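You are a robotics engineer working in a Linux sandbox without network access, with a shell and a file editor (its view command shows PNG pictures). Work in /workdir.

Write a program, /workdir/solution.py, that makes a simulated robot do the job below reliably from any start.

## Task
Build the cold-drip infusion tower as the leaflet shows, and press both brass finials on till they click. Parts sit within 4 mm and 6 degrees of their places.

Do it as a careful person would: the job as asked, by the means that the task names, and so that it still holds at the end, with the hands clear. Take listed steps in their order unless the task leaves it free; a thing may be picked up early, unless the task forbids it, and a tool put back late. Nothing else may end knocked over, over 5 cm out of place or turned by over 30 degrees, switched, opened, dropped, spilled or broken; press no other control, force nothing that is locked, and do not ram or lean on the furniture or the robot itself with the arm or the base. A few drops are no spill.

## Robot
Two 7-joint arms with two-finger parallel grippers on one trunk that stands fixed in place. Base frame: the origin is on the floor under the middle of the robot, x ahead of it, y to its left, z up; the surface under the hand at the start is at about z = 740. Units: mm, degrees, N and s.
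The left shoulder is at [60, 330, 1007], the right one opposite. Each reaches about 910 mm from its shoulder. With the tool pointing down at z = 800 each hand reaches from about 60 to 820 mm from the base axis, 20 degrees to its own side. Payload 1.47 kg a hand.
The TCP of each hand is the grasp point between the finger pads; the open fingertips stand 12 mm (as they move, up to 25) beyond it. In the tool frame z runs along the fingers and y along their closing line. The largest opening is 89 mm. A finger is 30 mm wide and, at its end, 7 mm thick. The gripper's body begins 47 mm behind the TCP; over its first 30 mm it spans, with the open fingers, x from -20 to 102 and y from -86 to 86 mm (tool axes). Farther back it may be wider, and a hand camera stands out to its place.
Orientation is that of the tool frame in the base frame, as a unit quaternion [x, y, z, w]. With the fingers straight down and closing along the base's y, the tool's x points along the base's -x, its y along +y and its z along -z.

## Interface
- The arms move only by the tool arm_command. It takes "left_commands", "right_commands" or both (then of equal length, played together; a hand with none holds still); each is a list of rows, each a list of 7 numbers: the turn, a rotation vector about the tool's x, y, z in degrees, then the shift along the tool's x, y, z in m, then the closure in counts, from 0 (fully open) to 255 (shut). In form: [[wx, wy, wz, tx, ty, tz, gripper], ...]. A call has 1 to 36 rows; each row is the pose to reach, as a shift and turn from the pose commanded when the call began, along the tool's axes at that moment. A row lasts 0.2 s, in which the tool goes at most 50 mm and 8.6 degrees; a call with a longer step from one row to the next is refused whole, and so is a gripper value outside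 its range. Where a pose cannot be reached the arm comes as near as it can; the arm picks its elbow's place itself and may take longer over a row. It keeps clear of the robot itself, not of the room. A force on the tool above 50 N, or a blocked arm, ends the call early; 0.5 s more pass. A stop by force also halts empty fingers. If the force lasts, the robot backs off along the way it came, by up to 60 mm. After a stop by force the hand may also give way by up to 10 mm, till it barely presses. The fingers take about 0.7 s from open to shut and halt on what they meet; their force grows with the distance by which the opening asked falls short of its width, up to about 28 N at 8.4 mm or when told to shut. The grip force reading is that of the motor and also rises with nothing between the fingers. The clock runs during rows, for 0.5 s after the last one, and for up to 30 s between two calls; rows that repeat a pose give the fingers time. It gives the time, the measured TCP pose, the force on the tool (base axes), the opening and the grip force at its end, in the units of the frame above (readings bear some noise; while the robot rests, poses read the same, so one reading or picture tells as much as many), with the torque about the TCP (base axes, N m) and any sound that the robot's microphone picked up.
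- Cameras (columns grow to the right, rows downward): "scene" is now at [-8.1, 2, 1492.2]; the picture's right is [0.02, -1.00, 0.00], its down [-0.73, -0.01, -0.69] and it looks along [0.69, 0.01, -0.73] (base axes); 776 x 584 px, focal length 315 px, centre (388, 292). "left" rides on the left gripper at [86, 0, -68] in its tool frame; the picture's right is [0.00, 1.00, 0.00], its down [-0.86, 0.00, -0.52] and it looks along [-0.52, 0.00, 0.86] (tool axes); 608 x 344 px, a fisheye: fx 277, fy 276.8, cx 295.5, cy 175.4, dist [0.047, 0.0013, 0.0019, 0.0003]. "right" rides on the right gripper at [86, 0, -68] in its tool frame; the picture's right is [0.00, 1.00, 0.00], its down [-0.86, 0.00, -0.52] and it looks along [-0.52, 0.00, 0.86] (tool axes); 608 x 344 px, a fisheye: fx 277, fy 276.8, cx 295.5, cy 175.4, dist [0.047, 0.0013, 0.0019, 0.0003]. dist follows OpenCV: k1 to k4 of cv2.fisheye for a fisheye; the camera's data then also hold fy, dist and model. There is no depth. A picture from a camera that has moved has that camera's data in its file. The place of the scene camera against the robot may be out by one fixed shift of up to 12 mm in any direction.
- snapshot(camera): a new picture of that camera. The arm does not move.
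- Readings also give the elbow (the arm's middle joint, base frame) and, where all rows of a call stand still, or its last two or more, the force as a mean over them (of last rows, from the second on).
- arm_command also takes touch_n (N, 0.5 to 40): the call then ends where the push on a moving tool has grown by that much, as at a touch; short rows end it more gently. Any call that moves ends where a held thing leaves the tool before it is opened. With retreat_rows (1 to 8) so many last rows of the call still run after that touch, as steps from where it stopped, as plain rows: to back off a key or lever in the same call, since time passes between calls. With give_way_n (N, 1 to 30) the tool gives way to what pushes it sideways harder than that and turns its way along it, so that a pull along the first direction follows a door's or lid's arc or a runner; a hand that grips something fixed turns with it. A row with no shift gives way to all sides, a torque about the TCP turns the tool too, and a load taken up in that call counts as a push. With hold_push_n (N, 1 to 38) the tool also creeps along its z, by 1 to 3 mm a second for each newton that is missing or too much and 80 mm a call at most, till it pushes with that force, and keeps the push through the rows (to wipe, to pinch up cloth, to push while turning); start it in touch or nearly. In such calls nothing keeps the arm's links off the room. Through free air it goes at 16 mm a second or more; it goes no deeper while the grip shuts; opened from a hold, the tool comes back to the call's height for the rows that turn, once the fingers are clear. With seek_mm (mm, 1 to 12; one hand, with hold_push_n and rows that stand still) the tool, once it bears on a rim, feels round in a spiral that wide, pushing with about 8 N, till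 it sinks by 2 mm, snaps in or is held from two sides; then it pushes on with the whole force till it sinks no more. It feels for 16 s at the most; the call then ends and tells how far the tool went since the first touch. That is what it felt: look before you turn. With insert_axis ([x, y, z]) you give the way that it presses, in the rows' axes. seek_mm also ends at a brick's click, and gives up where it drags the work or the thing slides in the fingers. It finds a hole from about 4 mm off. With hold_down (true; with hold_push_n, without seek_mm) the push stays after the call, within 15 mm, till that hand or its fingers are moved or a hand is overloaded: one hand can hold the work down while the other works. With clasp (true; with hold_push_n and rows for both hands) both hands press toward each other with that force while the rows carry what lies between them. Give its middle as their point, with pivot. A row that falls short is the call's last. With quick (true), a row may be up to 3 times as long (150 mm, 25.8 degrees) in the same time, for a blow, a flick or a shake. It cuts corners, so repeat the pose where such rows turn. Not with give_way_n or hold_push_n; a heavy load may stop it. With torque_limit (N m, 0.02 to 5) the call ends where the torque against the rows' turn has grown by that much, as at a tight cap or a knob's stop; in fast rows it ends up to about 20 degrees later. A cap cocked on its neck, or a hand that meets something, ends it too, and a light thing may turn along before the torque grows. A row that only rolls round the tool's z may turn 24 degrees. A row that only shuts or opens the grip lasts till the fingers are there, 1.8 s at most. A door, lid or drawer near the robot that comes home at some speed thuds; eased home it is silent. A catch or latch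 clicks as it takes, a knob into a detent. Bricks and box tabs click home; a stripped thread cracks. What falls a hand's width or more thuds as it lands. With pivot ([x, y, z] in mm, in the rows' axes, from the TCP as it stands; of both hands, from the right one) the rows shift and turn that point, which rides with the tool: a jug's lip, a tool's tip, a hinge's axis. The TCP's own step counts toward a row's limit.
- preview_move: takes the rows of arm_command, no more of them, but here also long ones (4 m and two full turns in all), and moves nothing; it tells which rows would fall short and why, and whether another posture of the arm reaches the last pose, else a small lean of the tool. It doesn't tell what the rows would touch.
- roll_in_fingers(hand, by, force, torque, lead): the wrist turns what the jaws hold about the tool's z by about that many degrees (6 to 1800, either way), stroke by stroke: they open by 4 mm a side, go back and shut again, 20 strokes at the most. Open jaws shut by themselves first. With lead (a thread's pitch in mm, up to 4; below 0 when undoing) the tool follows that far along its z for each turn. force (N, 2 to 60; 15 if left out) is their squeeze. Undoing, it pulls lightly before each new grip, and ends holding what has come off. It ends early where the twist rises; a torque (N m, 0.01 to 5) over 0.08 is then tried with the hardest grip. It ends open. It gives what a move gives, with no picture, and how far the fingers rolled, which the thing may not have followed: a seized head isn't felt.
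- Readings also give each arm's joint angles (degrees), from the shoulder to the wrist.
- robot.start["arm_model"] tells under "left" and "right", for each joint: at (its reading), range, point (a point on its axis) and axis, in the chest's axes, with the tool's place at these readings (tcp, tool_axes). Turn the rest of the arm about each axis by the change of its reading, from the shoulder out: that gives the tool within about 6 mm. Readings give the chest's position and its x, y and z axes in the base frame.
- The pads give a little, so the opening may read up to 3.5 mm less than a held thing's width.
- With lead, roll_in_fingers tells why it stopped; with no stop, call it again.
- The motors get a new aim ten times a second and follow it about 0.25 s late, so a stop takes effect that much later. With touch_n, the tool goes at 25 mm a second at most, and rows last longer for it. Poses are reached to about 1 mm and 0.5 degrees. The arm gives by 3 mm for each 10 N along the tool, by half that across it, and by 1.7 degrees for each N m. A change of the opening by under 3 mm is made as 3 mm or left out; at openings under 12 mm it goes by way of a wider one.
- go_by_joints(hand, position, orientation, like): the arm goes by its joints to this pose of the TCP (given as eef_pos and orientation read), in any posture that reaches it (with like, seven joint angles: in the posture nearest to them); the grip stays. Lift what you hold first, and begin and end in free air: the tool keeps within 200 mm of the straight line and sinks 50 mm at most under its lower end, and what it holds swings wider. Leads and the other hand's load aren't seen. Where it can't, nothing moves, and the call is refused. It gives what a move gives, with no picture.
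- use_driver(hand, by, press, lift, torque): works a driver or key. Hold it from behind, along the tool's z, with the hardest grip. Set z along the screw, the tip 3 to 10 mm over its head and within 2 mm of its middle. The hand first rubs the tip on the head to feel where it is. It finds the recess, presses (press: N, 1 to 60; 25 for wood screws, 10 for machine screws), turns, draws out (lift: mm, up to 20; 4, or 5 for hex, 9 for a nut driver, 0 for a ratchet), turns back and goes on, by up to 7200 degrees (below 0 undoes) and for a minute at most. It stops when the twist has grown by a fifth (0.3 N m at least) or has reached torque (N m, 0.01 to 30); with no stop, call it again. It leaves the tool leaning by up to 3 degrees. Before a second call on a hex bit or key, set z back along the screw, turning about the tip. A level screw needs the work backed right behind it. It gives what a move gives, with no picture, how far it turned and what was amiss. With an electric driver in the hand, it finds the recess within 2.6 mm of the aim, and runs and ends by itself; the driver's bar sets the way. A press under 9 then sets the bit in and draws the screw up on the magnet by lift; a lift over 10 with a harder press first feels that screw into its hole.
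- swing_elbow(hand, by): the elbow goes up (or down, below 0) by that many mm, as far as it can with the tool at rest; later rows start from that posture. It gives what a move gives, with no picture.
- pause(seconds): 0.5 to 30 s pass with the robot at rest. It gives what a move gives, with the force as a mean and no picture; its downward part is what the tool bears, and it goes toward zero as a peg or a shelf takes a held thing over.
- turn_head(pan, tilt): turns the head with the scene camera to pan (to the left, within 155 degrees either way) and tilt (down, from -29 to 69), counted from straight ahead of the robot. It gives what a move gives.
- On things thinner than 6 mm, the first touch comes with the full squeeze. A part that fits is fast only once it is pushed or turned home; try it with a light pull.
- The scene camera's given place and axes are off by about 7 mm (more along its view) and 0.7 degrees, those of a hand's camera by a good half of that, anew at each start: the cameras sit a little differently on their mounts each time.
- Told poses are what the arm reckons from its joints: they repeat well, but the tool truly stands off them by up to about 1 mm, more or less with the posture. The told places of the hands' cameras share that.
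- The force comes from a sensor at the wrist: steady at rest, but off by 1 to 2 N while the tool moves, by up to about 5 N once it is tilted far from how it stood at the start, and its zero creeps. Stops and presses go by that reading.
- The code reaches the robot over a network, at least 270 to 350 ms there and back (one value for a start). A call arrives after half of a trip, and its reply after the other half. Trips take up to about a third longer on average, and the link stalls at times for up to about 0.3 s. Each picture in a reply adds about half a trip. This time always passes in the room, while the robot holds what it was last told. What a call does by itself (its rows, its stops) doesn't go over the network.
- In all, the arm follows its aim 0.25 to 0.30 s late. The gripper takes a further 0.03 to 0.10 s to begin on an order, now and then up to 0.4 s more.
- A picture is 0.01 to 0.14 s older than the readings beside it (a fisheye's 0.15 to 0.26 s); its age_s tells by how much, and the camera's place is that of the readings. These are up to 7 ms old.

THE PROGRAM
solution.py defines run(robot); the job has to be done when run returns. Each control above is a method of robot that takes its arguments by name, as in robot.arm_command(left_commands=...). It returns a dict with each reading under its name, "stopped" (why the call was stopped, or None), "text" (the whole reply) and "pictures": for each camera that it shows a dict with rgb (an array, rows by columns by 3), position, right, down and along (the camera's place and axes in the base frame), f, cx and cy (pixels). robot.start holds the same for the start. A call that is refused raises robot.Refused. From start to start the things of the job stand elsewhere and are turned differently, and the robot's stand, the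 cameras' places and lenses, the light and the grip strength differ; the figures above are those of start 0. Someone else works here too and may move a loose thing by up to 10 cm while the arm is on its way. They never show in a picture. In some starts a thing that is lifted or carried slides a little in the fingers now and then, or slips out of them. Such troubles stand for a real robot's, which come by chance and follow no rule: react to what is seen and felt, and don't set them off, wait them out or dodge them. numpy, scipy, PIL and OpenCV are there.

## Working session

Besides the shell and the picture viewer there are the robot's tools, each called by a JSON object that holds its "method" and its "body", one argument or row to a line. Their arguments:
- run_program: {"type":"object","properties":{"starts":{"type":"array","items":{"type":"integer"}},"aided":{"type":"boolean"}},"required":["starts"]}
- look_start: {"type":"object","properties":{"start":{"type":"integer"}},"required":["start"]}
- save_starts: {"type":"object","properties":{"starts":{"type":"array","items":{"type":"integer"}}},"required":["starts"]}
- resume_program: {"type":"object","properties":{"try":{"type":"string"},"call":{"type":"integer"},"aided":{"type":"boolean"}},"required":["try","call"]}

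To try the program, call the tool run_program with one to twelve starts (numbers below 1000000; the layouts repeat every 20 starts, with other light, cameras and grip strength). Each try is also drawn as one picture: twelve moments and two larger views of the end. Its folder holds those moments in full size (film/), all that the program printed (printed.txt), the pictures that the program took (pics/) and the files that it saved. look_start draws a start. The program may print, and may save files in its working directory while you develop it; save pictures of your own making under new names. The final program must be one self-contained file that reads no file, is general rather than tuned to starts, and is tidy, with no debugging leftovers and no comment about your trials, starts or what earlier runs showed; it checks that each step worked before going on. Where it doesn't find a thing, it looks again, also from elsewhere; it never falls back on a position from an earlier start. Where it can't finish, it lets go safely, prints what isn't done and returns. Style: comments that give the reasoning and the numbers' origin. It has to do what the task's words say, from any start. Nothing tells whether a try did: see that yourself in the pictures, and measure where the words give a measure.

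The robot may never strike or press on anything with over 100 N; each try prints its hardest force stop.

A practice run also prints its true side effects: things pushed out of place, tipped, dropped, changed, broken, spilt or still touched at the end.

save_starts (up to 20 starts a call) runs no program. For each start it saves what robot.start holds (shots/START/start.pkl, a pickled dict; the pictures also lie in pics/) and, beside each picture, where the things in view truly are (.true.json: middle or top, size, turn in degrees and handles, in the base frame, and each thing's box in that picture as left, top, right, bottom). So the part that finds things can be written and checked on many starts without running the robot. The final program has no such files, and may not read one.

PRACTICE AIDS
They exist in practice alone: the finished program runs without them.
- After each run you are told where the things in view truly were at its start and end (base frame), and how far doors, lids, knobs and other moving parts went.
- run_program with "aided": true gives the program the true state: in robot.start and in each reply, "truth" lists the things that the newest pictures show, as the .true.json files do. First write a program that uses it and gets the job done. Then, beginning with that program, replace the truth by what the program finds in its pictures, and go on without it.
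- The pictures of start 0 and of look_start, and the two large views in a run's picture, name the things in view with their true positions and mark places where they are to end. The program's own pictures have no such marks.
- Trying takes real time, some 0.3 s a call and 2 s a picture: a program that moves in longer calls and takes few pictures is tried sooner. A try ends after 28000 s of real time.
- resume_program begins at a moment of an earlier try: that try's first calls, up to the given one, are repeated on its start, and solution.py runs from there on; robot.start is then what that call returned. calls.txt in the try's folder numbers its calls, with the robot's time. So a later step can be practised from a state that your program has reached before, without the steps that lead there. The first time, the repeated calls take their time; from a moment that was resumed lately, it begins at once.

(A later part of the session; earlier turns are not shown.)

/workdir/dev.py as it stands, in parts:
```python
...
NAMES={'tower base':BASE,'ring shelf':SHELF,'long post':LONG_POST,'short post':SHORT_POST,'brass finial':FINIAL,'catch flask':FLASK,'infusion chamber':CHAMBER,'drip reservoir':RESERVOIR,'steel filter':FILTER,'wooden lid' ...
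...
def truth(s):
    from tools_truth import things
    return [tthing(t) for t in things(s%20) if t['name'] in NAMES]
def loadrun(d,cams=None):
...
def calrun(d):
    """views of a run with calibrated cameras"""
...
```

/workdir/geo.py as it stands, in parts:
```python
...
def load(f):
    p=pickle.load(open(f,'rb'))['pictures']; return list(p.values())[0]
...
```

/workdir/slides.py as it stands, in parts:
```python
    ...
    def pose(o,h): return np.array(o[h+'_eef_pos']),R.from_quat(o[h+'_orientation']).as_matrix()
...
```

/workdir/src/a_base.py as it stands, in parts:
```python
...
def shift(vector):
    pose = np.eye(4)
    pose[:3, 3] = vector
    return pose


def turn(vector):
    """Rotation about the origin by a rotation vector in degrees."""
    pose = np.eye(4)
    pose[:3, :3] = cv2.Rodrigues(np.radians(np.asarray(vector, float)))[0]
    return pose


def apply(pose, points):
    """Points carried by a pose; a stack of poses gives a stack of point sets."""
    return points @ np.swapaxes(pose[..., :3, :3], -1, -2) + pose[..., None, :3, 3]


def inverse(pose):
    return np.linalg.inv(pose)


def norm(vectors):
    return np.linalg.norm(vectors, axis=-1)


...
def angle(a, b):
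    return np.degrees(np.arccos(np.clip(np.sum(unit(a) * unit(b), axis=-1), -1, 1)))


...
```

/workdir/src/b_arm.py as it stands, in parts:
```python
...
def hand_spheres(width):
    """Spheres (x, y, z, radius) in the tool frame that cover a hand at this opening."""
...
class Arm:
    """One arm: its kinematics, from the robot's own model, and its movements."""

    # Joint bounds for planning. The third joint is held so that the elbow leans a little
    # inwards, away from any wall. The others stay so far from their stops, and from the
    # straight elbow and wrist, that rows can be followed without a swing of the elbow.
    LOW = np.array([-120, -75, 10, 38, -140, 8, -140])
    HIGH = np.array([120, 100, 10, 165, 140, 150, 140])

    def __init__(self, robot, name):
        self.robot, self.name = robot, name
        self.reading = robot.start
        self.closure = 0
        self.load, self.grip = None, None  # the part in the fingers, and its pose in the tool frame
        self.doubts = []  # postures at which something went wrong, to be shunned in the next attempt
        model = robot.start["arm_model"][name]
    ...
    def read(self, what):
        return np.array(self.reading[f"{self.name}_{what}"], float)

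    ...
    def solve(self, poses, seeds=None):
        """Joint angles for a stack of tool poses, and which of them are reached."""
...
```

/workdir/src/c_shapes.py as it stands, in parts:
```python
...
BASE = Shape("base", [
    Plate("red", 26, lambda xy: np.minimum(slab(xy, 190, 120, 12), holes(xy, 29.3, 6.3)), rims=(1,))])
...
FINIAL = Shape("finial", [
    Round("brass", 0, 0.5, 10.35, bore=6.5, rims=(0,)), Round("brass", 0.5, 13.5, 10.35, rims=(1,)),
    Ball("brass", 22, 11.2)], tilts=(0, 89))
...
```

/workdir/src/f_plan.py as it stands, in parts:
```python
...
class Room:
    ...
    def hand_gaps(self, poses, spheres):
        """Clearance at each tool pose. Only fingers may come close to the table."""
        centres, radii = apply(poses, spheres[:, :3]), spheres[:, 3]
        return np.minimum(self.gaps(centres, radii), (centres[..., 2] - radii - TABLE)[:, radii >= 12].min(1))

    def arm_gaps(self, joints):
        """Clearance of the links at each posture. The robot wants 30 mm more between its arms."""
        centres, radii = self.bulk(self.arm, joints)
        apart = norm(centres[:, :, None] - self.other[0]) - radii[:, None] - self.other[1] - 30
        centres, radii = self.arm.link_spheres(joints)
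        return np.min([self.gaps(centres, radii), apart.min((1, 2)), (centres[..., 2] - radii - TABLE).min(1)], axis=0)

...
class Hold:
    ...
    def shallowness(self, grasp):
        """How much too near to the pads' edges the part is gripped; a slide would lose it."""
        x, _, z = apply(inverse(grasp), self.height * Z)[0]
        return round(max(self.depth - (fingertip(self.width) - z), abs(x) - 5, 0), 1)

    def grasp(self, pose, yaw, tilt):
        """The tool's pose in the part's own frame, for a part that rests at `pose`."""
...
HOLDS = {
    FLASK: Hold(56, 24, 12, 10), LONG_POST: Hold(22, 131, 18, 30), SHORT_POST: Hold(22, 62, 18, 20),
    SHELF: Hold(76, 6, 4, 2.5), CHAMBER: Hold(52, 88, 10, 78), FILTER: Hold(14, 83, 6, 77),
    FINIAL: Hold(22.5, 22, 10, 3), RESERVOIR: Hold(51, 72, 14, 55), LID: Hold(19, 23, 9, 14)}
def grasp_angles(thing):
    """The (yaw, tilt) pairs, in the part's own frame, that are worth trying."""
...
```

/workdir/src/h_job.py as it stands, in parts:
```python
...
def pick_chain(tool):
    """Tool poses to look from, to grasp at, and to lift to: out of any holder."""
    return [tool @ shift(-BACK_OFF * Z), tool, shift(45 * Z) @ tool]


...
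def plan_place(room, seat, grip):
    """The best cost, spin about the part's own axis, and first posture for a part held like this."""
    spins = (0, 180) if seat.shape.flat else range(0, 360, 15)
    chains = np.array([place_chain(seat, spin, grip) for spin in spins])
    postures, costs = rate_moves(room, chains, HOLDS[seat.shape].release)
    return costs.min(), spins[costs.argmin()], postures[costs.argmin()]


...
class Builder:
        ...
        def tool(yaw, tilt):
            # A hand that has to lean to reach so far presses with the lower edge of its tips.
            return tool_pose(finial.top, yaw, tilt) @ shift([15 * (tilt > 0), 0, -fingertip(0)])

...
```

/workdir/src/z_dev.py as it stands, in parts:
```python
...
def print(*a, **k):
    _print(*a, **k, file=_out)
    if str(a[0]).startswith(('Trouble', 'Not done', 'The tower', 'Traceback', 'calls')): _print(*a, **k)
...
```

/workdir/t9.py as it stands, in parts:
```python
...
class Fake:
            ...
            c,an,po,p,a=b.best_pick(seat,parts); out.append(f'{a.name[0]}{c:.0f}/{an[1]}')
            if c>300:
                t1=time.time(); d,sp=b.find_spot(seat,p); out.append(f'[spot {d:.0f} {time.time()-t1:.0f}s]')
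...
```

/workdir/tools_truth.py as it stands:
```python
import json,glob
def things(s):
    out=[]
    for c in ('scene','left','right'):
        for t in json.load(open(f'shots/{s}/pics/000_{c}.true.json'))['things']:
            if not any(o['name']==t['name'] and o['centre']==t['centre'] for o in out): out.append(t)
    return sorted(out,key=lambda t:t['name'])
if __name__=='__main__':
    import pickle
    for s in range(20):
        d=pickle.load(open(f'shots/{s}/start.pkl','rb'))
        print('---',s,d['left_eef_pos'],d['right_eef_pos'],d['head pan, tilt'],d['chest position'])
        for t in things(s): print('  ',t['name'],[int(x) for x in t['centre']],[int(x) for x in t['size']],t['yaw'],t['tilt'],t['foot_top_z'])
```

```bash
cd /workdir && cat > drift.py <<'E'
import pickle,sys,numpy as np
np.set_printoptions(precision=0,suppress=True,linewidth=200)
R=[]
for d in sys.argv[1:]:
    st,calls=pickle.load(open(d+'/log.pkl','rb')); ref={}; last=st
    for i,(n,kw,o) in enumerate(calls):
        if isinstance(o,str) or n=='snapshot': continue
        for h in ('left','right'):
            q=np.array(o[h+'_joint angles'])
            if n=='go_by_joints' and kw['hand']==h: ref[h]=(q,np.array(o[h+'_elbow']),i,d); 
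            elif h+'_commands' in kw and h in ref: R.append((abs(q[2]-ref[h][0][2]),np.linalg.norm(np.array(o[h+'_elbow'])-ref[h][1]),ref[h][0],q,ref[h][2],d))
best={}
for r in R:
    if r[0]>=best.get(r[4:],(0,))[0]: best[r[4:]]=r
for r in sorted(best.values(),key=lambda r:-r[0])[:14]: print(round(r[0],1),round(r[1]),r[2],r[3],r[4:])
print()
for r in sorted(best.values(),key=lambda r:-abs(r[2][6]))[:10]: print(round(r[0],1),round(r[1]),r[2],r[3],r[4:])
E
python3 drift.py runs/019_* runs/020_* runs/021_*; python3 - <<'E'
import pickle,numpy as np
np.set_printoptions(precision=0,suppress=True,linewidth=200)
import glob
for d in glob.glob('/workdir/runs/011_*'):
    st,calls=pickle.load(open(d+'/log.pkl','rb')); print(st['left_joint angles'])
    for n,kw,o in calls[:14]:
        if n=='arm_command' and not isinstance(o,str): print(len(kw.get('left_commands',[])),np.array(o['left_joint angles']),np.array(o['left_eef_pos']),np.array(o['right_joint angles']))
E
```

```text
8.1 47 [ 33.   6.  16. 138.  -3.  37. -14.] [ 41.  14.   8. 140.  -4.  26. -12.] (89, 'runs/020_start45')
7.5 48 [ 13.   5.  17. 100.  -2.  65.  -2.] [ 21.  15.  10. 104.  -4.  51.   1.] (118, 'runs/020_start40')
7.4 18 [ 35.   1.   4. 105.   1.  65.  -7.] [ 28.   4.  12. 108.   2.  58.  -7.] (129, 'runs/020_start45')
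7.0 47 [-19.   8.   5. 133.  31.  38. -99.] [ -22.   17.   12.  132.   33.   28. -100.] (292, 'runs/020_start47')
6.4 4 [  4.   6.   3. 112.  -0.  61.  -7.] [ -2.   7.  10. 115.  -2.  58.  -6.] (72, 'runs/020_start45')
6.2 47 [ 13.   6.  17. 100.  -2.  65.  -2.] [ 20.  15.  11. 105.  -4.  50.  -0.] (118, 'runs/019_start20')
5.8 36 [ 15.   4.  15. 106.  -1.  72.   2.] [ 21.  11.  10. 104.  -1.  67.   2.] (138, 'runs/019_start34')
5.7 46 [ 18.   6.  17. 101.  -2.  74.  -4.] [ 25.  14.  11. 106.  -4.  60.  -2.] (103, 'runs/020_start42')
5.7 39 [ 16.   8.  16. 101.  -2.  72.   8.] [22. 15. 10. 97. -3. 69.  8.] (190, 'runs/020_start44')
5.3 1 [ 19.   0.  16. 108.   6.  41. -12.] [ 24.   0.  11. 111.   6.  39. -12.] (249, 'runs/020_start43')
4.9 16 [  9.   9.   5. 120.   3.  42. -18.] [  5.  12.  10. 119.   1.  40. -17.] (111, 'runs/020_start40')
4.8 3 [-16.   7.   4. 132.   1.  44.  -1.] [-20.   7.   9. 135.  -3.  40.  -4.] (34, 'runs/019_start34')
4.5 45 [18. 15. 14. 89. -4. 76. -0.] [22. 23. 10. 93. -4. 64.  0.] (102, 'runs/020_start40')
4.3 32 [ 21.  13.  15.  89.  -4.  78. -23.] [ 26.  19.  11.  88.  -4.  73. -22.] (170, 'runs/019_start34')

0.9 8 [  -9.   38.   11.  101.   20.   93. -138.] [  -8.   37.   12.  108.   22.   87. -138.] (423, 'runs/020_start45')
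1.2 15 [ 71.  22.   9. 108. -78. 108. 133.] [ 69.  25.   8. 110. -79. 106. 136.] (9, 'runs/021_start49')
1.5 13 [ 64.  27.  11. 103. -85. 104. 131.] [ 62.  28.  10. 106. -87. 101. 135.] (195, 'runs/020_start45')
1.5 21 [ 69.  19.   9. 107. -72. 102. 130.] [ 72.  23.  10. 105. -70. 105. 133.] (92, 'runs/021_start49')
1.7 24 [ 52.  26.  10. 101. -96.  80. 126.] [  50.   30.    8.  100. -100.   78.  130.] (187, 'runs/020_start46')
2.7 27 [   6.   61.   12.   64.   43.   80. -124.] [   8.   56.   14.   72.   46.   74. -123.] (416, 'runs/020_start45')
3.1 47 [  45.   18.   11.  122.  -24.   32. -120.] [  46.   27.    8.  120.  -29.   25. -116.] (214, 'runs/020_start43')
2.3 37 [ 60.  57.   6.  66. -99. 114. 119.] [ 62.  64.   8.  61. -99. 118. 121.] (216, 'runs/020_start46')
0.9 13 [  -8.   39.   12.   74.   59.  103. -118.] [  -6.   37.   13.   80.   60.   98. -120.] (192, 'runs/020_start41')
1.3 26 [  11.   48.   11.   80.   38.   64. -118.] [  13.   53.   12.   80.   38.   59. -118.] (271, 'runs/020_start45')
[-111.0, -29.1, 93.3, 98.1, 29.2, 81.3, 157.9]
5 [  43.   -5.    6.  104.  -10.   75. -118.] [ 400.  -10. 1090.] [ -4. -57.   0. 135.   1.  81.  -4.]
14 [ 29.  15.  -6.  81.  10.  80. -67.] [ 560.   60. 1081.] [ -4. -57.   0. 135.   1.  81.  -4.]
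23 [ 37.   6. -13.  92.   1.  82.  74.] [ 521.  120. 1080.] [ -4. -57.   0. 135.   1.  81.  -4.]
11 [ 37. -17. -24. 127. -20.  40.  24.] [ 560.  249. 1070.] [ -4. -57.   0. 135.   1.  81.  -4.]
5 [ 34. -20. -31. 128. -17.  40.  12.] [ 560.  330. 1071.] [ -4. -57.   0. 135.   1.  81.  -4.]
9 [ 31. -37. -27. 131. -19.  57.  13.] [ 472.  351. 1114.] [ -4. -57.   0. 135.   1.  81.  -4.]
[24.4, -24.5, -6.8, 124.4, -2.9, 79.9, -161.2]
5 [  44.   -5.    6.  105.  -10.   74. -118.] [ 400.  -10. 1090.] [ -3. -57.   0. 135.   1.  81.  -3.]
14 [ 30.  15.  -6.  81.  11.  80. -68.] [ 560.   59. 1080.] [ -3. -57.   0. 135.   1.  81.  -3.]
23 [ 38.   5. -14.  92.   1.  82.  74.] [ 520.  119. 1080.] [ -3. -57.   0. 135.   1.  81.  -3.]
11 [ 37. -17. -24. 126. -19.  41.  24.] [ 560.  250. 1070.] [ -3. -57.   0. 135.   1.  81.  -3.]
5 [ 29. -17. -21. 128. -15.  40.  16.] [ 560.  283. 1065.] [ -3. -57.   0. 135.   1.  81.  -3.]
[16.2, -2.8, 1.6, 116.2, 0.1, 66.6, -162.2]
5 [  44.   -5.    6.  104.  -10.   75. -118.] [ 400.  -10. 1090.] [ -3. -57.  -0. 135.   1.  82.  -3.]
14 [ 30.  15.  -6.  81.  11.  80. -68.] [ 561.   60. 1080.] [ -3. -57.  -0. 135.   1.  82.  -3.]
23 [ 38.   5. -14.  92.   1.  82.  74.] [ 520.  120. 1081.] [ -3. -57.  -0. 135.   1.  82.  -3.]
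11 [ 36. -17. -23. 127. -19.  40.  24.] [ 560.  250. 1069.] [ -3. -57.  -0. 135.   1.  82.  -3.]
5 [ 35. -18. -25. 127. -18.  40.  20.] [ 562.  276. 1070.] [ -3. -57.  -0. 135.   1.  82.  -3.]
[22.6, -24.7, -5.4, 124.4, -2.3, 80.1, -161.9]
5 [  44.   -5.    6.  104.  -10.   75. -118.] [ 400.  -10. 1090.] [ -3. -56.  -0. 135.   1.  82.  -3.]
14 [ 30.  15.  -6.  81.  11.  80. -68.] [ 560.   60. 1079.] [ -3. -56.  -0. 135.   1.  82.  -3.]
23 [ 38.   5. -14.  92.   1.  82.  74.] [ 520.  120. 1080.] [ -3. -56.  -0. 135.   1.  82.  -3.]
11 [ 37. -17. -24. 127. -20.  41.  24.] [ 559.  249. 1070.] [ -3. -56.  -0. 135.   1.  82.  -3.]
5 [ 36. -18. -25. 127. -20.  41.  22.] [ 559.  268. 1071.] [ -3. -56.  -0. 135.   1.  82.  -3.]
```

```bash
cd /workdir && sed -i 's/LOW = np.array(\[-120, -75, 10, 38, -140, 8, -140\])/LOW = np.array([-120, -75, 10, 38, -140, 8, -170])/; s/HIGH = np.array(\[120, 100, 10, 165, 140, 150, 140\])/HIGH = np.array([120, 100, 10, 165, 140, 150, 170])/' src/b_arm.py && sed -i 's/if c>300:/if c>300 and 0:/' t9.py && (timeout 560 python3 t9.py 0 1 2 3 4 5 6 7 8 9 > /tmp/a.txt & timeout 560 python3 t9.py 10 11 12 13 14 15 16 17 18 19 > /tmp/b.txt; wait; cat /tmp/a.txt /tmp/b.txt); python3 - <<'E'
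from tools_truth import things
for n in range(20):
    T=things(n)
    print(n,[([int(c) for c in t['centre'][:2]],int((t['yaw']-90+180)%360-180) if 'fin' in t['name'] else int(t['yaw'])) for t in T if t['name'] in('brass finial','tower base')])
E
```

```text
0 34 r83/0 l37/0 l32/0 r53/0 r57/0 r105/0 l44/10 l32/0 l86/0 r115/90 l120/90 l76/20 r56/0
1 28 r86/0 l38/0 l41/0 l48/0 r58/0 r103/0 l46/10 l32/0 l59/0 l117/90 r233/-40 r54/10 r75/0
2 35 r86/0 l37/0 l31/0 r53/0 r57/0 r103/0 l37/0 l32/0 l68/0 l128/90 r136/90 r43/0 r55/0
3 32 l83/0 l38/0 l31/0 l50/0 r58/0 l113/0 l38/0 l32/0 l56/0 l114/90 l122/90 r101/30 l91/10
4 42 r82/0 l48/0 l70/20 l49/0 r73/0 r147/10 l38/0 l31/0 l66/0 l114/90 r124/90 r64/20 l58/0
5 29 r83/0 l38/0 l31/0 r43/0 r57/0 l103/0 r32/0 l31/0 l66/0 r113/90 r364/-45 r60/0 r72/0
6 22 l84/0 l53/10 l57/10 l55/0 r59/0 l103/0 l47/10 l37/0 l50/0 r158/85 l193/100 l74/20 r101/10
7 24 r85/0 l75/30 l39/10 r115/15 r98/10 r138/10 l67/30 l40/10 l137/15 l124/90 r127/90 r64/20 r135/20
8 26 r84/0 l36/0 l32/0 l50/0 r58/0 r106/0 l35/0 l31/0 r53/0 r119/90 l148/95 r47/0 r97/10
9 23 r81/0 l38/0 l32/0 r53/0 r58/0 r115/0 l37/0 l32/0 l64/0 r120/90 l125/90 r44/0 r56/0
10 27 r84/0 l38/0 l31/0 l55/0 l58/0 r103/0 l36/0 l31/0 r182/30 l219/110 linf/30 r42/0 r78/0
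11 20 l83/0 l38/0 l61/-15 l46/0 r70/0 l103/0 l37/0 l32/0 l55/0 r116/90 l122/90 r54/10 l56/0
12 23 r83/0 l37/0 l31/0 r55/0 r58/0 l131/10 r32/0 l31/0 r122/15 r265/115 linf/30 r84/-15 l131/20
13 25 r84/0 l58/10 l53/10 r46/0 r65/0 r117/0 l46/10 l40/10 l65/0 r119/90 r232/85 l125/42 r107/10
14 24 r82/0 l38/0 l32/0 l46/0 r58/0 r103/0 l37/0 l31/0 l59/0 r118/90 l125/90 l42/0 r67/0
15 33 r98/0 l37/0 l39/10 r45/0 r57/0 l112/0 l36/0 l39/10 r45/0 r120/90 r117/90 r100/55 r83/0
16 17 r103/0 l38/0 l31/0 l51/0 r57/0 l103/0 r35/0 l31/0 r118/15 l277/125 linf/30 r42/0 r61/0
17 26 r80/0 l78/30 l41/10 r69/0 r98/10 r135/10 l71/30 l40/10 r119/15 r119/90 l119/90 r72/10 r135/20
18 29 r84/0 l38/0 l41/10 r46/0 r57/0 l132/10 l37/0 l51/20 l116/15 r123/90 linf/30 r41/0 r55/0
19 30 r82/0 l38/0 l41/0 l66/0 r58/0 r103/0 l38/0 l32/0 l74/0 r117/90 l122/90 r44/0 r56/0
0 [([406, -27], 108), ([559, 135], 80), ([564, -40], -88)]
1 [([443, 110], -90), ([682, 36], -71), ([577, -6], -85)]
2 [([375, -303], 67), ([390, 61], -129), ([502, -28], 99)]
3 [([401, 102], -167), ([395, -64], -100), ([557, 48], 179)]
4 [([338, -31], -16), ([400, -169], 89), ([587, 76], -160)]
5 [([462, -191], 34), ([588, -102], -118), ([484, -26], -91)]
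6 [([461, -99], 7), ([608, -134], -44), ([594, 10], -92)]
7 [([686, -179], 170), ([476, -134], -180), ([688, -40], -5)]
8 [([358, -24], -9), ([409, -128], 116), ([496, 31], 2)]
9 [([296, 2], 139), ([288, -173], -39), ([487, -15], 147)]
10 [([473, 200], -112), ([552, -2], -177), ([439, 17], -85)]
11 [([509, -26], -29), ([481, 240], 105), ([535, 132], -177)]
12 [([360, -170], 53), ([506, -30], 127), ([403, -29], -88)]
13 [([513, -106], 140), ([713, -102], -31), ([618, 10], -90)]
14 [([406, -131], 162), ([573, -251], -87), ([528, 6], -74)]
15 [([393, -104], 98), ([443, -191], 95), ([582, -52], 86)]
16 [([406, 62], -79), ([640, -120], -147), ([373, -41], 178)]
17 [([445, 95], -128), ([456, -309], 86), ([688, -56], -56)]
18 [([478, -236], -123), ([703, -146], -35), ([562, -112], 175)]
19 [([544, 189], -160), ([361, 26], 111), ([518, 29], -37)]
```

```bash
cd /workdir && cat > t15.py <<'E'
exec(open('t9.py').read().split('for n in')[0])
n=int(sys.argv[1])
b=Builder(Fake(n)); S=b.scene; TT=truth(n); S.seats[0].part=[t for t in TT if t.shape is BASE][0]; S.loose=[t for t in TT if t.shape is not BASE]; S.wall=520
for t in TH(n):
    if t['name']=='infusion tower leaflet':
        print(t); g=np.mgrid[-210:211:10,-140:141:10].reshape(2,-1).T; S.clutter=apply(shift(t['centre'])@turn(t['yaw']*Z),np.column_stack([g[:,0],g[:,1]*.42,g[:,1]*.95]))
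for seat in S.seats[1:10]:
    p=[p for p in S.loose if p.shape is seat.shape][0]; S.loose.remove(p); p.pose=seat.pose; seat.part=p
part=[p for p in S.loose if p.shape is FINIAL][1]; hold=HOLDS[FINIAL]; print(part.centre)
for arm in b.arms:
    room=b.room(arm,part,ahead=True)
    for a in grasp_angles(part)[::2]:
        g=hold.grasp(part.pose,*a); ch=np.array(pick_chain(part.pose@g)); q,ok=arm.solve(ch)
        if ok.all():
            pl=[plan_place(room,s,inverse(g))[0] for s in S.seats[10:12]]
            print(arm.name,np.round(a),q[1].round(),'hand',room.hand_gaps(ch,hand_spheres(hold.approach)).round(),'arm',room.arm_gaps(q).round(),'sh',hold.shallowness(g),'place',np.round(pl))
E
python3 t15.py 18; python3 t15.py 16
```

```text
[ 703. -146.  751.]
left [-35. 120.] [ 30.  66.  10.  61. -19.  24.  12.] hand [-38. -38. -39.] arm [-18. -48. -26.] sh 4.0 place [53. 91.]
left [ 145. -120.] [  30.   66.   10.   61.  -19.   24. -168.] hand [-38. -38. -39.] arm [-18. -48. -26.] sh 4.0 place [inf inf]
right [-35.  80.] [ 8. 61. 10. 56. -2. 69. 49.] hand [25. 23. 25.] arm [25.  2. 25.] sh 2.2 place [76. 77.]
right [-35.  90.] [  9.  54.  10.  70. -11.  56.  56.] hand [25. 24. 25.] arm [ 19. -22.   8.] sh 0.6 place [45. 46.]
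right [-35. 100.] [ 10.  49.  10.  80. -23.  46.  67.] hand [-9. -8. -8.] arm [  7. -39.  -5.] sh 2.3 place [47. 50.]
right [-35. 110.] [ 12.  46.  10.  87. -39.  40.  81.] hand [-32. -33. -36.] arm [ -7. -60. -19.] sh 3.4 place [50. 55.]
right [-35. 120.] [ 13.  45.  10.  91. -56.  39.  98.] hand [-38. -38. -39.] arm [-21. -71. -30.] sh 4.0 place [57. inf]
right [-35. 130.] [ 15.  45.  10.  93. -73.  42. 114.] hand [-31. -36. -35.] arm [-46. -65. -41.] sh 3.9 place [inf inf]
right [-35. 140.] [ 18.  46.  10.  95. -86.  49. 127.] hand [-25. -36. -36.] arm [-53. -62. -58.] sh 3.3 place [inf inf]
right [145. -80.] [   8.   61.   10.   56.   -2.   69. -131.] hand [-19. -19. -25.] arm [25.  2. 25.] sh 2.2 place [68. 71.]
right [145. -90.] [   9.   54.   10.   69.  -11.   56. -124.] hand [-23. -17. -19.] arm [ 19. -23.   8.] sh 0.6 place [38. 39.]
right [ 145. -100.] [  10.   49.   10.   80.  -23.   46. -113.] hand [-13. -11. -17.] arm [  7. -39.  -5.] sh 2.3 place [inf inf]
right [ 145. -110.] [ 12.  46.  10.  87. -39.  40. -99.] hand [-32. -33. -36.] arm [ -7. -60. -19.] sh 3.4 place [inf inf]
right [ 145. -120.] [ 13.  45.  10.  91. -56.  39. -82.] hand [-38. -38. -39.] arm [-21. -71. -30.] sh 4.0 place [inf inf]
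right [ 145. -130.] [ 15.  45.  10.  93. -73.  42. -66.] hand [-31. -36. -35.] arm [-46. -65. -41.] sh 3.9 place [inf inf]
right [ 145. -140.] [ 18.  46.  10.  95. -86.  49. -53.] hand [-25. -36. -36.] arm [-53. -62. -58.] sh 3.3 place [inf inf]
[ 640. -120.  751.]
left [-147.   30.] [ 50.  74.  10.  49. -73.  76. -62.] hand [-21. -52.  -7.] arm [-63. -83. -53.] sh 3.3 place [40. 42.]
left [-147.   40.] [ 47.  69.  10.  52. -64.  70. -67.] hand [ -3. -30.  -5.] arm [-38. -61. -35.] sh 4.1 place [47. 48.]
left [-147.   50.] [ 44.  67.  10.  52. -54.  66. -73.] hand [ -6. -19.  -1.] arm [-14. -51. -20.] sh 5.2 place [53. 55.]
left [-147.   60.] [ 42.  66.  10.  51. -43.  64. -82.] hand [  1. -16.   3.] arm [ -3. -53. -18.] sh 5.1 place [59. 63.]
left [-147.   70.] [ 39.  68.  10.  46. -31.  65. -91.] hand [ 6. -8.  9.] arm [  0. -43. -10.] sh 4.0 place [66. 67.]
left [ 33. -30.] [ 50.  74.  10.  49. -73.  76. 119.] hand [ -2. -10.  -7.] arm [-63. -83. -53.] sh 3.3 place [39. 38.]
left [ 33. -40.] [ 47.  69.  10.  52. -64.  70. 113.] hand [ -3. -15.  -5.] arm [-38. -61. -35.] sh 4.1 place [45. 43.]
left [ 33. -50.] [ 44.  67.  10.  52. -54.  66. 107.] hand [ -6. -19.  -1.] arm [-14. -51. -20.] sh 5.2 place [50. 49.]
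left [ 33. -60.] [ 42.  66.  10.  51. -43.  64.  98.] hand [  1. -16.   3.] arm [ -3. -53. -18.] sh 5.1 place [55. 58.]
left [ 33. -70.] [ 39.  68.  10.  46. -31.  65.  89.] hand [ 6. -8.  9.] arm [  0. -43. -10.] sh 4.0 place [60. 63.]
right [-147.   70.] [  9.  34.  10. 113.  -1.  15. 165.] hand [ 6. -8.  9.] arm [25. 25. 25.] sh 4.0 place [65. 69.]
right [ 33. -70.] [  9.  34.  10. 113.  -1.  15. -15.] hand [ 6. -8.  9.] arm [25. 25. 25.] sh 4.0 place [59. 63.]
right [ 33. -80.] [ 10.  37.  10. 103.  -7.  32. -10.] hand [14.  3. 15.] arm [25. 25. 25.] sh 2.2 place [65. 69.]
right [ 33. -90.] [12. 42. 10. 92. -9. 48. -8.] hand [18.  7. 14.] arm [25. 25. 25.] sh 0.6 place [36. 37.]
right [  33. -100.] [ 14.  50.  10.  75. -11.  66.  -7.] hand [25. 15. 17.] arm [25. 25. 25.] sh 2.3 place [inf inf]
```

```bash
cd /workdir && cat > held.py <<'E'
exec(open('dev.py').read())
# collects the in-hand pictures of aided runs: (view, true thing in tool frame)
def collect(d,shape):
    V,c=calrun(d); out=[]
    for v in V:
        if abs(v.picture and 0)>0: continue
        T=[t for t in (v.truth or []) if NAMES.get(t['name']) is shape and norm(np.array(t['centre'])-v.tool[:3,3])<40+shape.size/2]
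        if T and abs(v.width-HOLDS[shape].width)<2.5: out.append((v,T[0]))
    return out
E
sed -i 's/v=View(p,cams\[h\],T,last\[h+._width.\]); v.hand=h;/v=View(p,cams[h],T,last[h+"_width"]); v.width=last[h+"_width"]; v.hand=h;/' dev.py
cat > t16.py <<'E'
exec(open('held.py').read())
D=[]
for d in sorted(glob.glob('runs/019_*')+glob.glob('runs/020_*')):
    if '48' in d: continue
    for v,t in collect(d,FINIAL): D.append((d,v.n,v.picture,v.camera.correction,v.camera.cast,v.tool,v.width,t))
# the resumed run shares its cameras with run 020
_,cams=calrun('runs/020_start49'); V,_=loadrun('runs/021_start49',cams)
for v in V:
    T=[t for t in v.truth if t['name']=='brass finial' and norm(np.array(t['centre'])-v.tool[:3,3])<40]
    if T and abs(v.width-22.5)<2: D.append(('021',v.n,v.picture,v.camera.correction,v.camera.cast,v.tool,v.width,T[0]))
pickle.dump(D,open('v/finials.pkl','wb')); print(len(D))
for x in D: print(x[0][-7:],x[1],x[-1]['centre'],x[-1]['tilt'],x[-1]['yaw'],round(angle(x[5][:3,2],-Z)))
E
python3 t16.py 2>&1 | tail -75 | awk '{printf "%s | ", $0} NR%2==0{print ""}'
```

```text
69 | start20 185 [577.0, -2.0, 1033.0] 1 -145.0 80 | 
start20 187 [571.0, -8.0, 1030.0] 26 -161.0 54 | start20 190 [564.0, 22.0, 1015.0] 27 -161.0 54 | 
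start20 193 [571.0, -7.0, 1031.0] 26 -161.0 54 | start20 196 [561.0, 22.0, 1015.0] 26 -161.0 54 | 
start20 199 [571.0, -7.0, 1031.0] 26 -161.0 54 | start20 201 [570.0, -8.0, 1027.0] 39 -162.0 42 | 
start20 204 [564.0, 21.0, 1005.0] 40 -161.0 41 | start20 207 [572.0, -9.0, 1024.0] 40 -160.0 41 | 
start20 210 [563.0, 18.0, 1004.0] 40 -160.0 41 | start20 213 [571.0, -9.0, 1024.0] 41 -160.0 42 | 
start20 216 [564.0, 21.0, 1005.0] 41 -160.0 42 | start20 219 [571.0, -9.0, 1024.0] 42 -160.0 42 | 
start20 222 [560.0, 18.0, 1004.0] 44 -160.0 42 | start20 225 [571.0, -10.0, 1024.0] 44 -160.0 42 | 
start20 228 [562.0, 23.0, 1004.0] 49 -159.0 41 | start20 231 [571.0, -9.0, 1026.0] 49 -159.0 42 | 
start20 234 [563.0, 16.0, 1003.0] 49 -159.0 42 | start21 185 [585.0, 85.0, 1034.0] 0 -25.0 85 | 
start21 187 [569.0, 87.0, 1024.0] 31 5.0 54 | start21 190 [573.0, 58.0, 1005.0] 32 5.0 54 | 
start21 193 [562.0, 86.0, 1025.0] 35 20.0 54 | start21 196 [573.0, 58.0, 1005.0] 37 20.0 54 | 
start34 188 [519.0, 37.0, 1035.0] 3 -167.0 66 | start34 190 [519.0, 37.0, 1030.0] 22 -165.0 42 | 
start34 192 [519.0, 38.0, 1033.0] 11 -166.0 53 | start37 188 [629.0, 14.0, 1037.0] 0 49.0 65 | 
start37 190 [630.0, 17.0, 1036.0] 12 50.0 53 | start37 193 [654.0, -4.0, 1011.0] 11 49.0 54 | 
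start37 196 [630.0, 16.0, 1034.0] 11 49.0 54 | start37 199 [654.0, -3.0, 1012.0] 11 49.0 54 | 
start37 202 [631.0, 16.0, 1032.0] 11 49.0 54 | start37 205 [656.0, -4.0, 1005.0] 11 49.0 54 | 
start37 208 [631.0, 16.0, 1032.0] 11 49.0 53 | start37 211 [651.0, -3.0, 1014.0] 14 49.0 50 | 
start37 214 [630.0, 15.0, 1031.0] 11 50.0 53 | start37 217 [651.0, -6.0, 1013.0] 10 50.0 54 | 
start37 220 [629.0, 15.0, 1031.0] 11 50.0 53 | start37 223 [653.0, -3.0, 1013.0] 13 50.0 51 | 
start37 227 [629.0, 15.0, 1030.0] 13 50.0 51 | start37 230 [656.0, -6.0, 1006.0] 13 50.0 51 | 
start37 233 [630.0, 15.0, 1028.0] 13 50.0 51 | start37 236 [650.0, -3.0, 1014.0] 13 50.0 51 | 
start40 201 [577.0, -3.0, 1035.0] 1 -147.0 80 | start40 229 [582.0, -78.0, 1031.0] 1 -28.0 70 | 
start41 194 [584.0, 83.0, 1031.0] 0 -26.0 75 | start41 223 [573.0, -45.0, 1034.0] 3 -163.0 39 | 
start42 228 [494.0, 65.0, 1032.0] 1 -6.0 61 | start43 193 [630.0, 75.0, 1033.0] 1 -16.0 80 | 
start43 224 [513.0, 28.0, 1035.0] 0 -136.0 75 | start44 226 [650.0, 67.0, 1034.0] 2 -169.0 65 | 
start44 254 [504.0, 37.0, 1034.0] 0 126.0 61 | start45 197 [460.0, 54.0, 1034.0] 2 62.0 90 | 
start45 226 [574.0, -129.0, 794.0] 89 -28.0 40 | start45 273 [603.0, -6.0, 793.0] 89 -27.0 42 | 
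start45 379 [603.0, -10.0, 795.0] 89 -29.0 31 | start45 425 [422.0, 218.0, 794.0] 90 -51.0 57 | 
start45 440 [499.0, -66.0, 1035.0] 2 -29.0 65 | start46 189 [569.0, 83.0, 1037.0] 1 75.0 85 | 
start46 218 [572.0, -74.0, 1034.0] 1 134.0 105 | start47 181 [652.0, -23.0, 1035.0] 1 115.0 45 | 
start47 184 [622.0, -37.0, 1012.0] 1 115.0 45 | start47 188 [649.0, -23.0, 1035.0] 1 115.0 45 | 
start47 191 [624.0, -36.0, 1002.0] 1 115.0 45 | start47 219 [745.0, -19.0, 1033.0] 1 9.0 65 | 
start49 262 [403.0, 21.0, 1036.0] 2 84.0 65 | 021 11 [409.0, 34.0, 1034.0] 19 60.0 90 | 
021 94 [409.0, 36.0, 1035.0] 1 53.0 80 | 021 162 [555.0, -28.0, 1034.0] 1 164.0 81 | 
```

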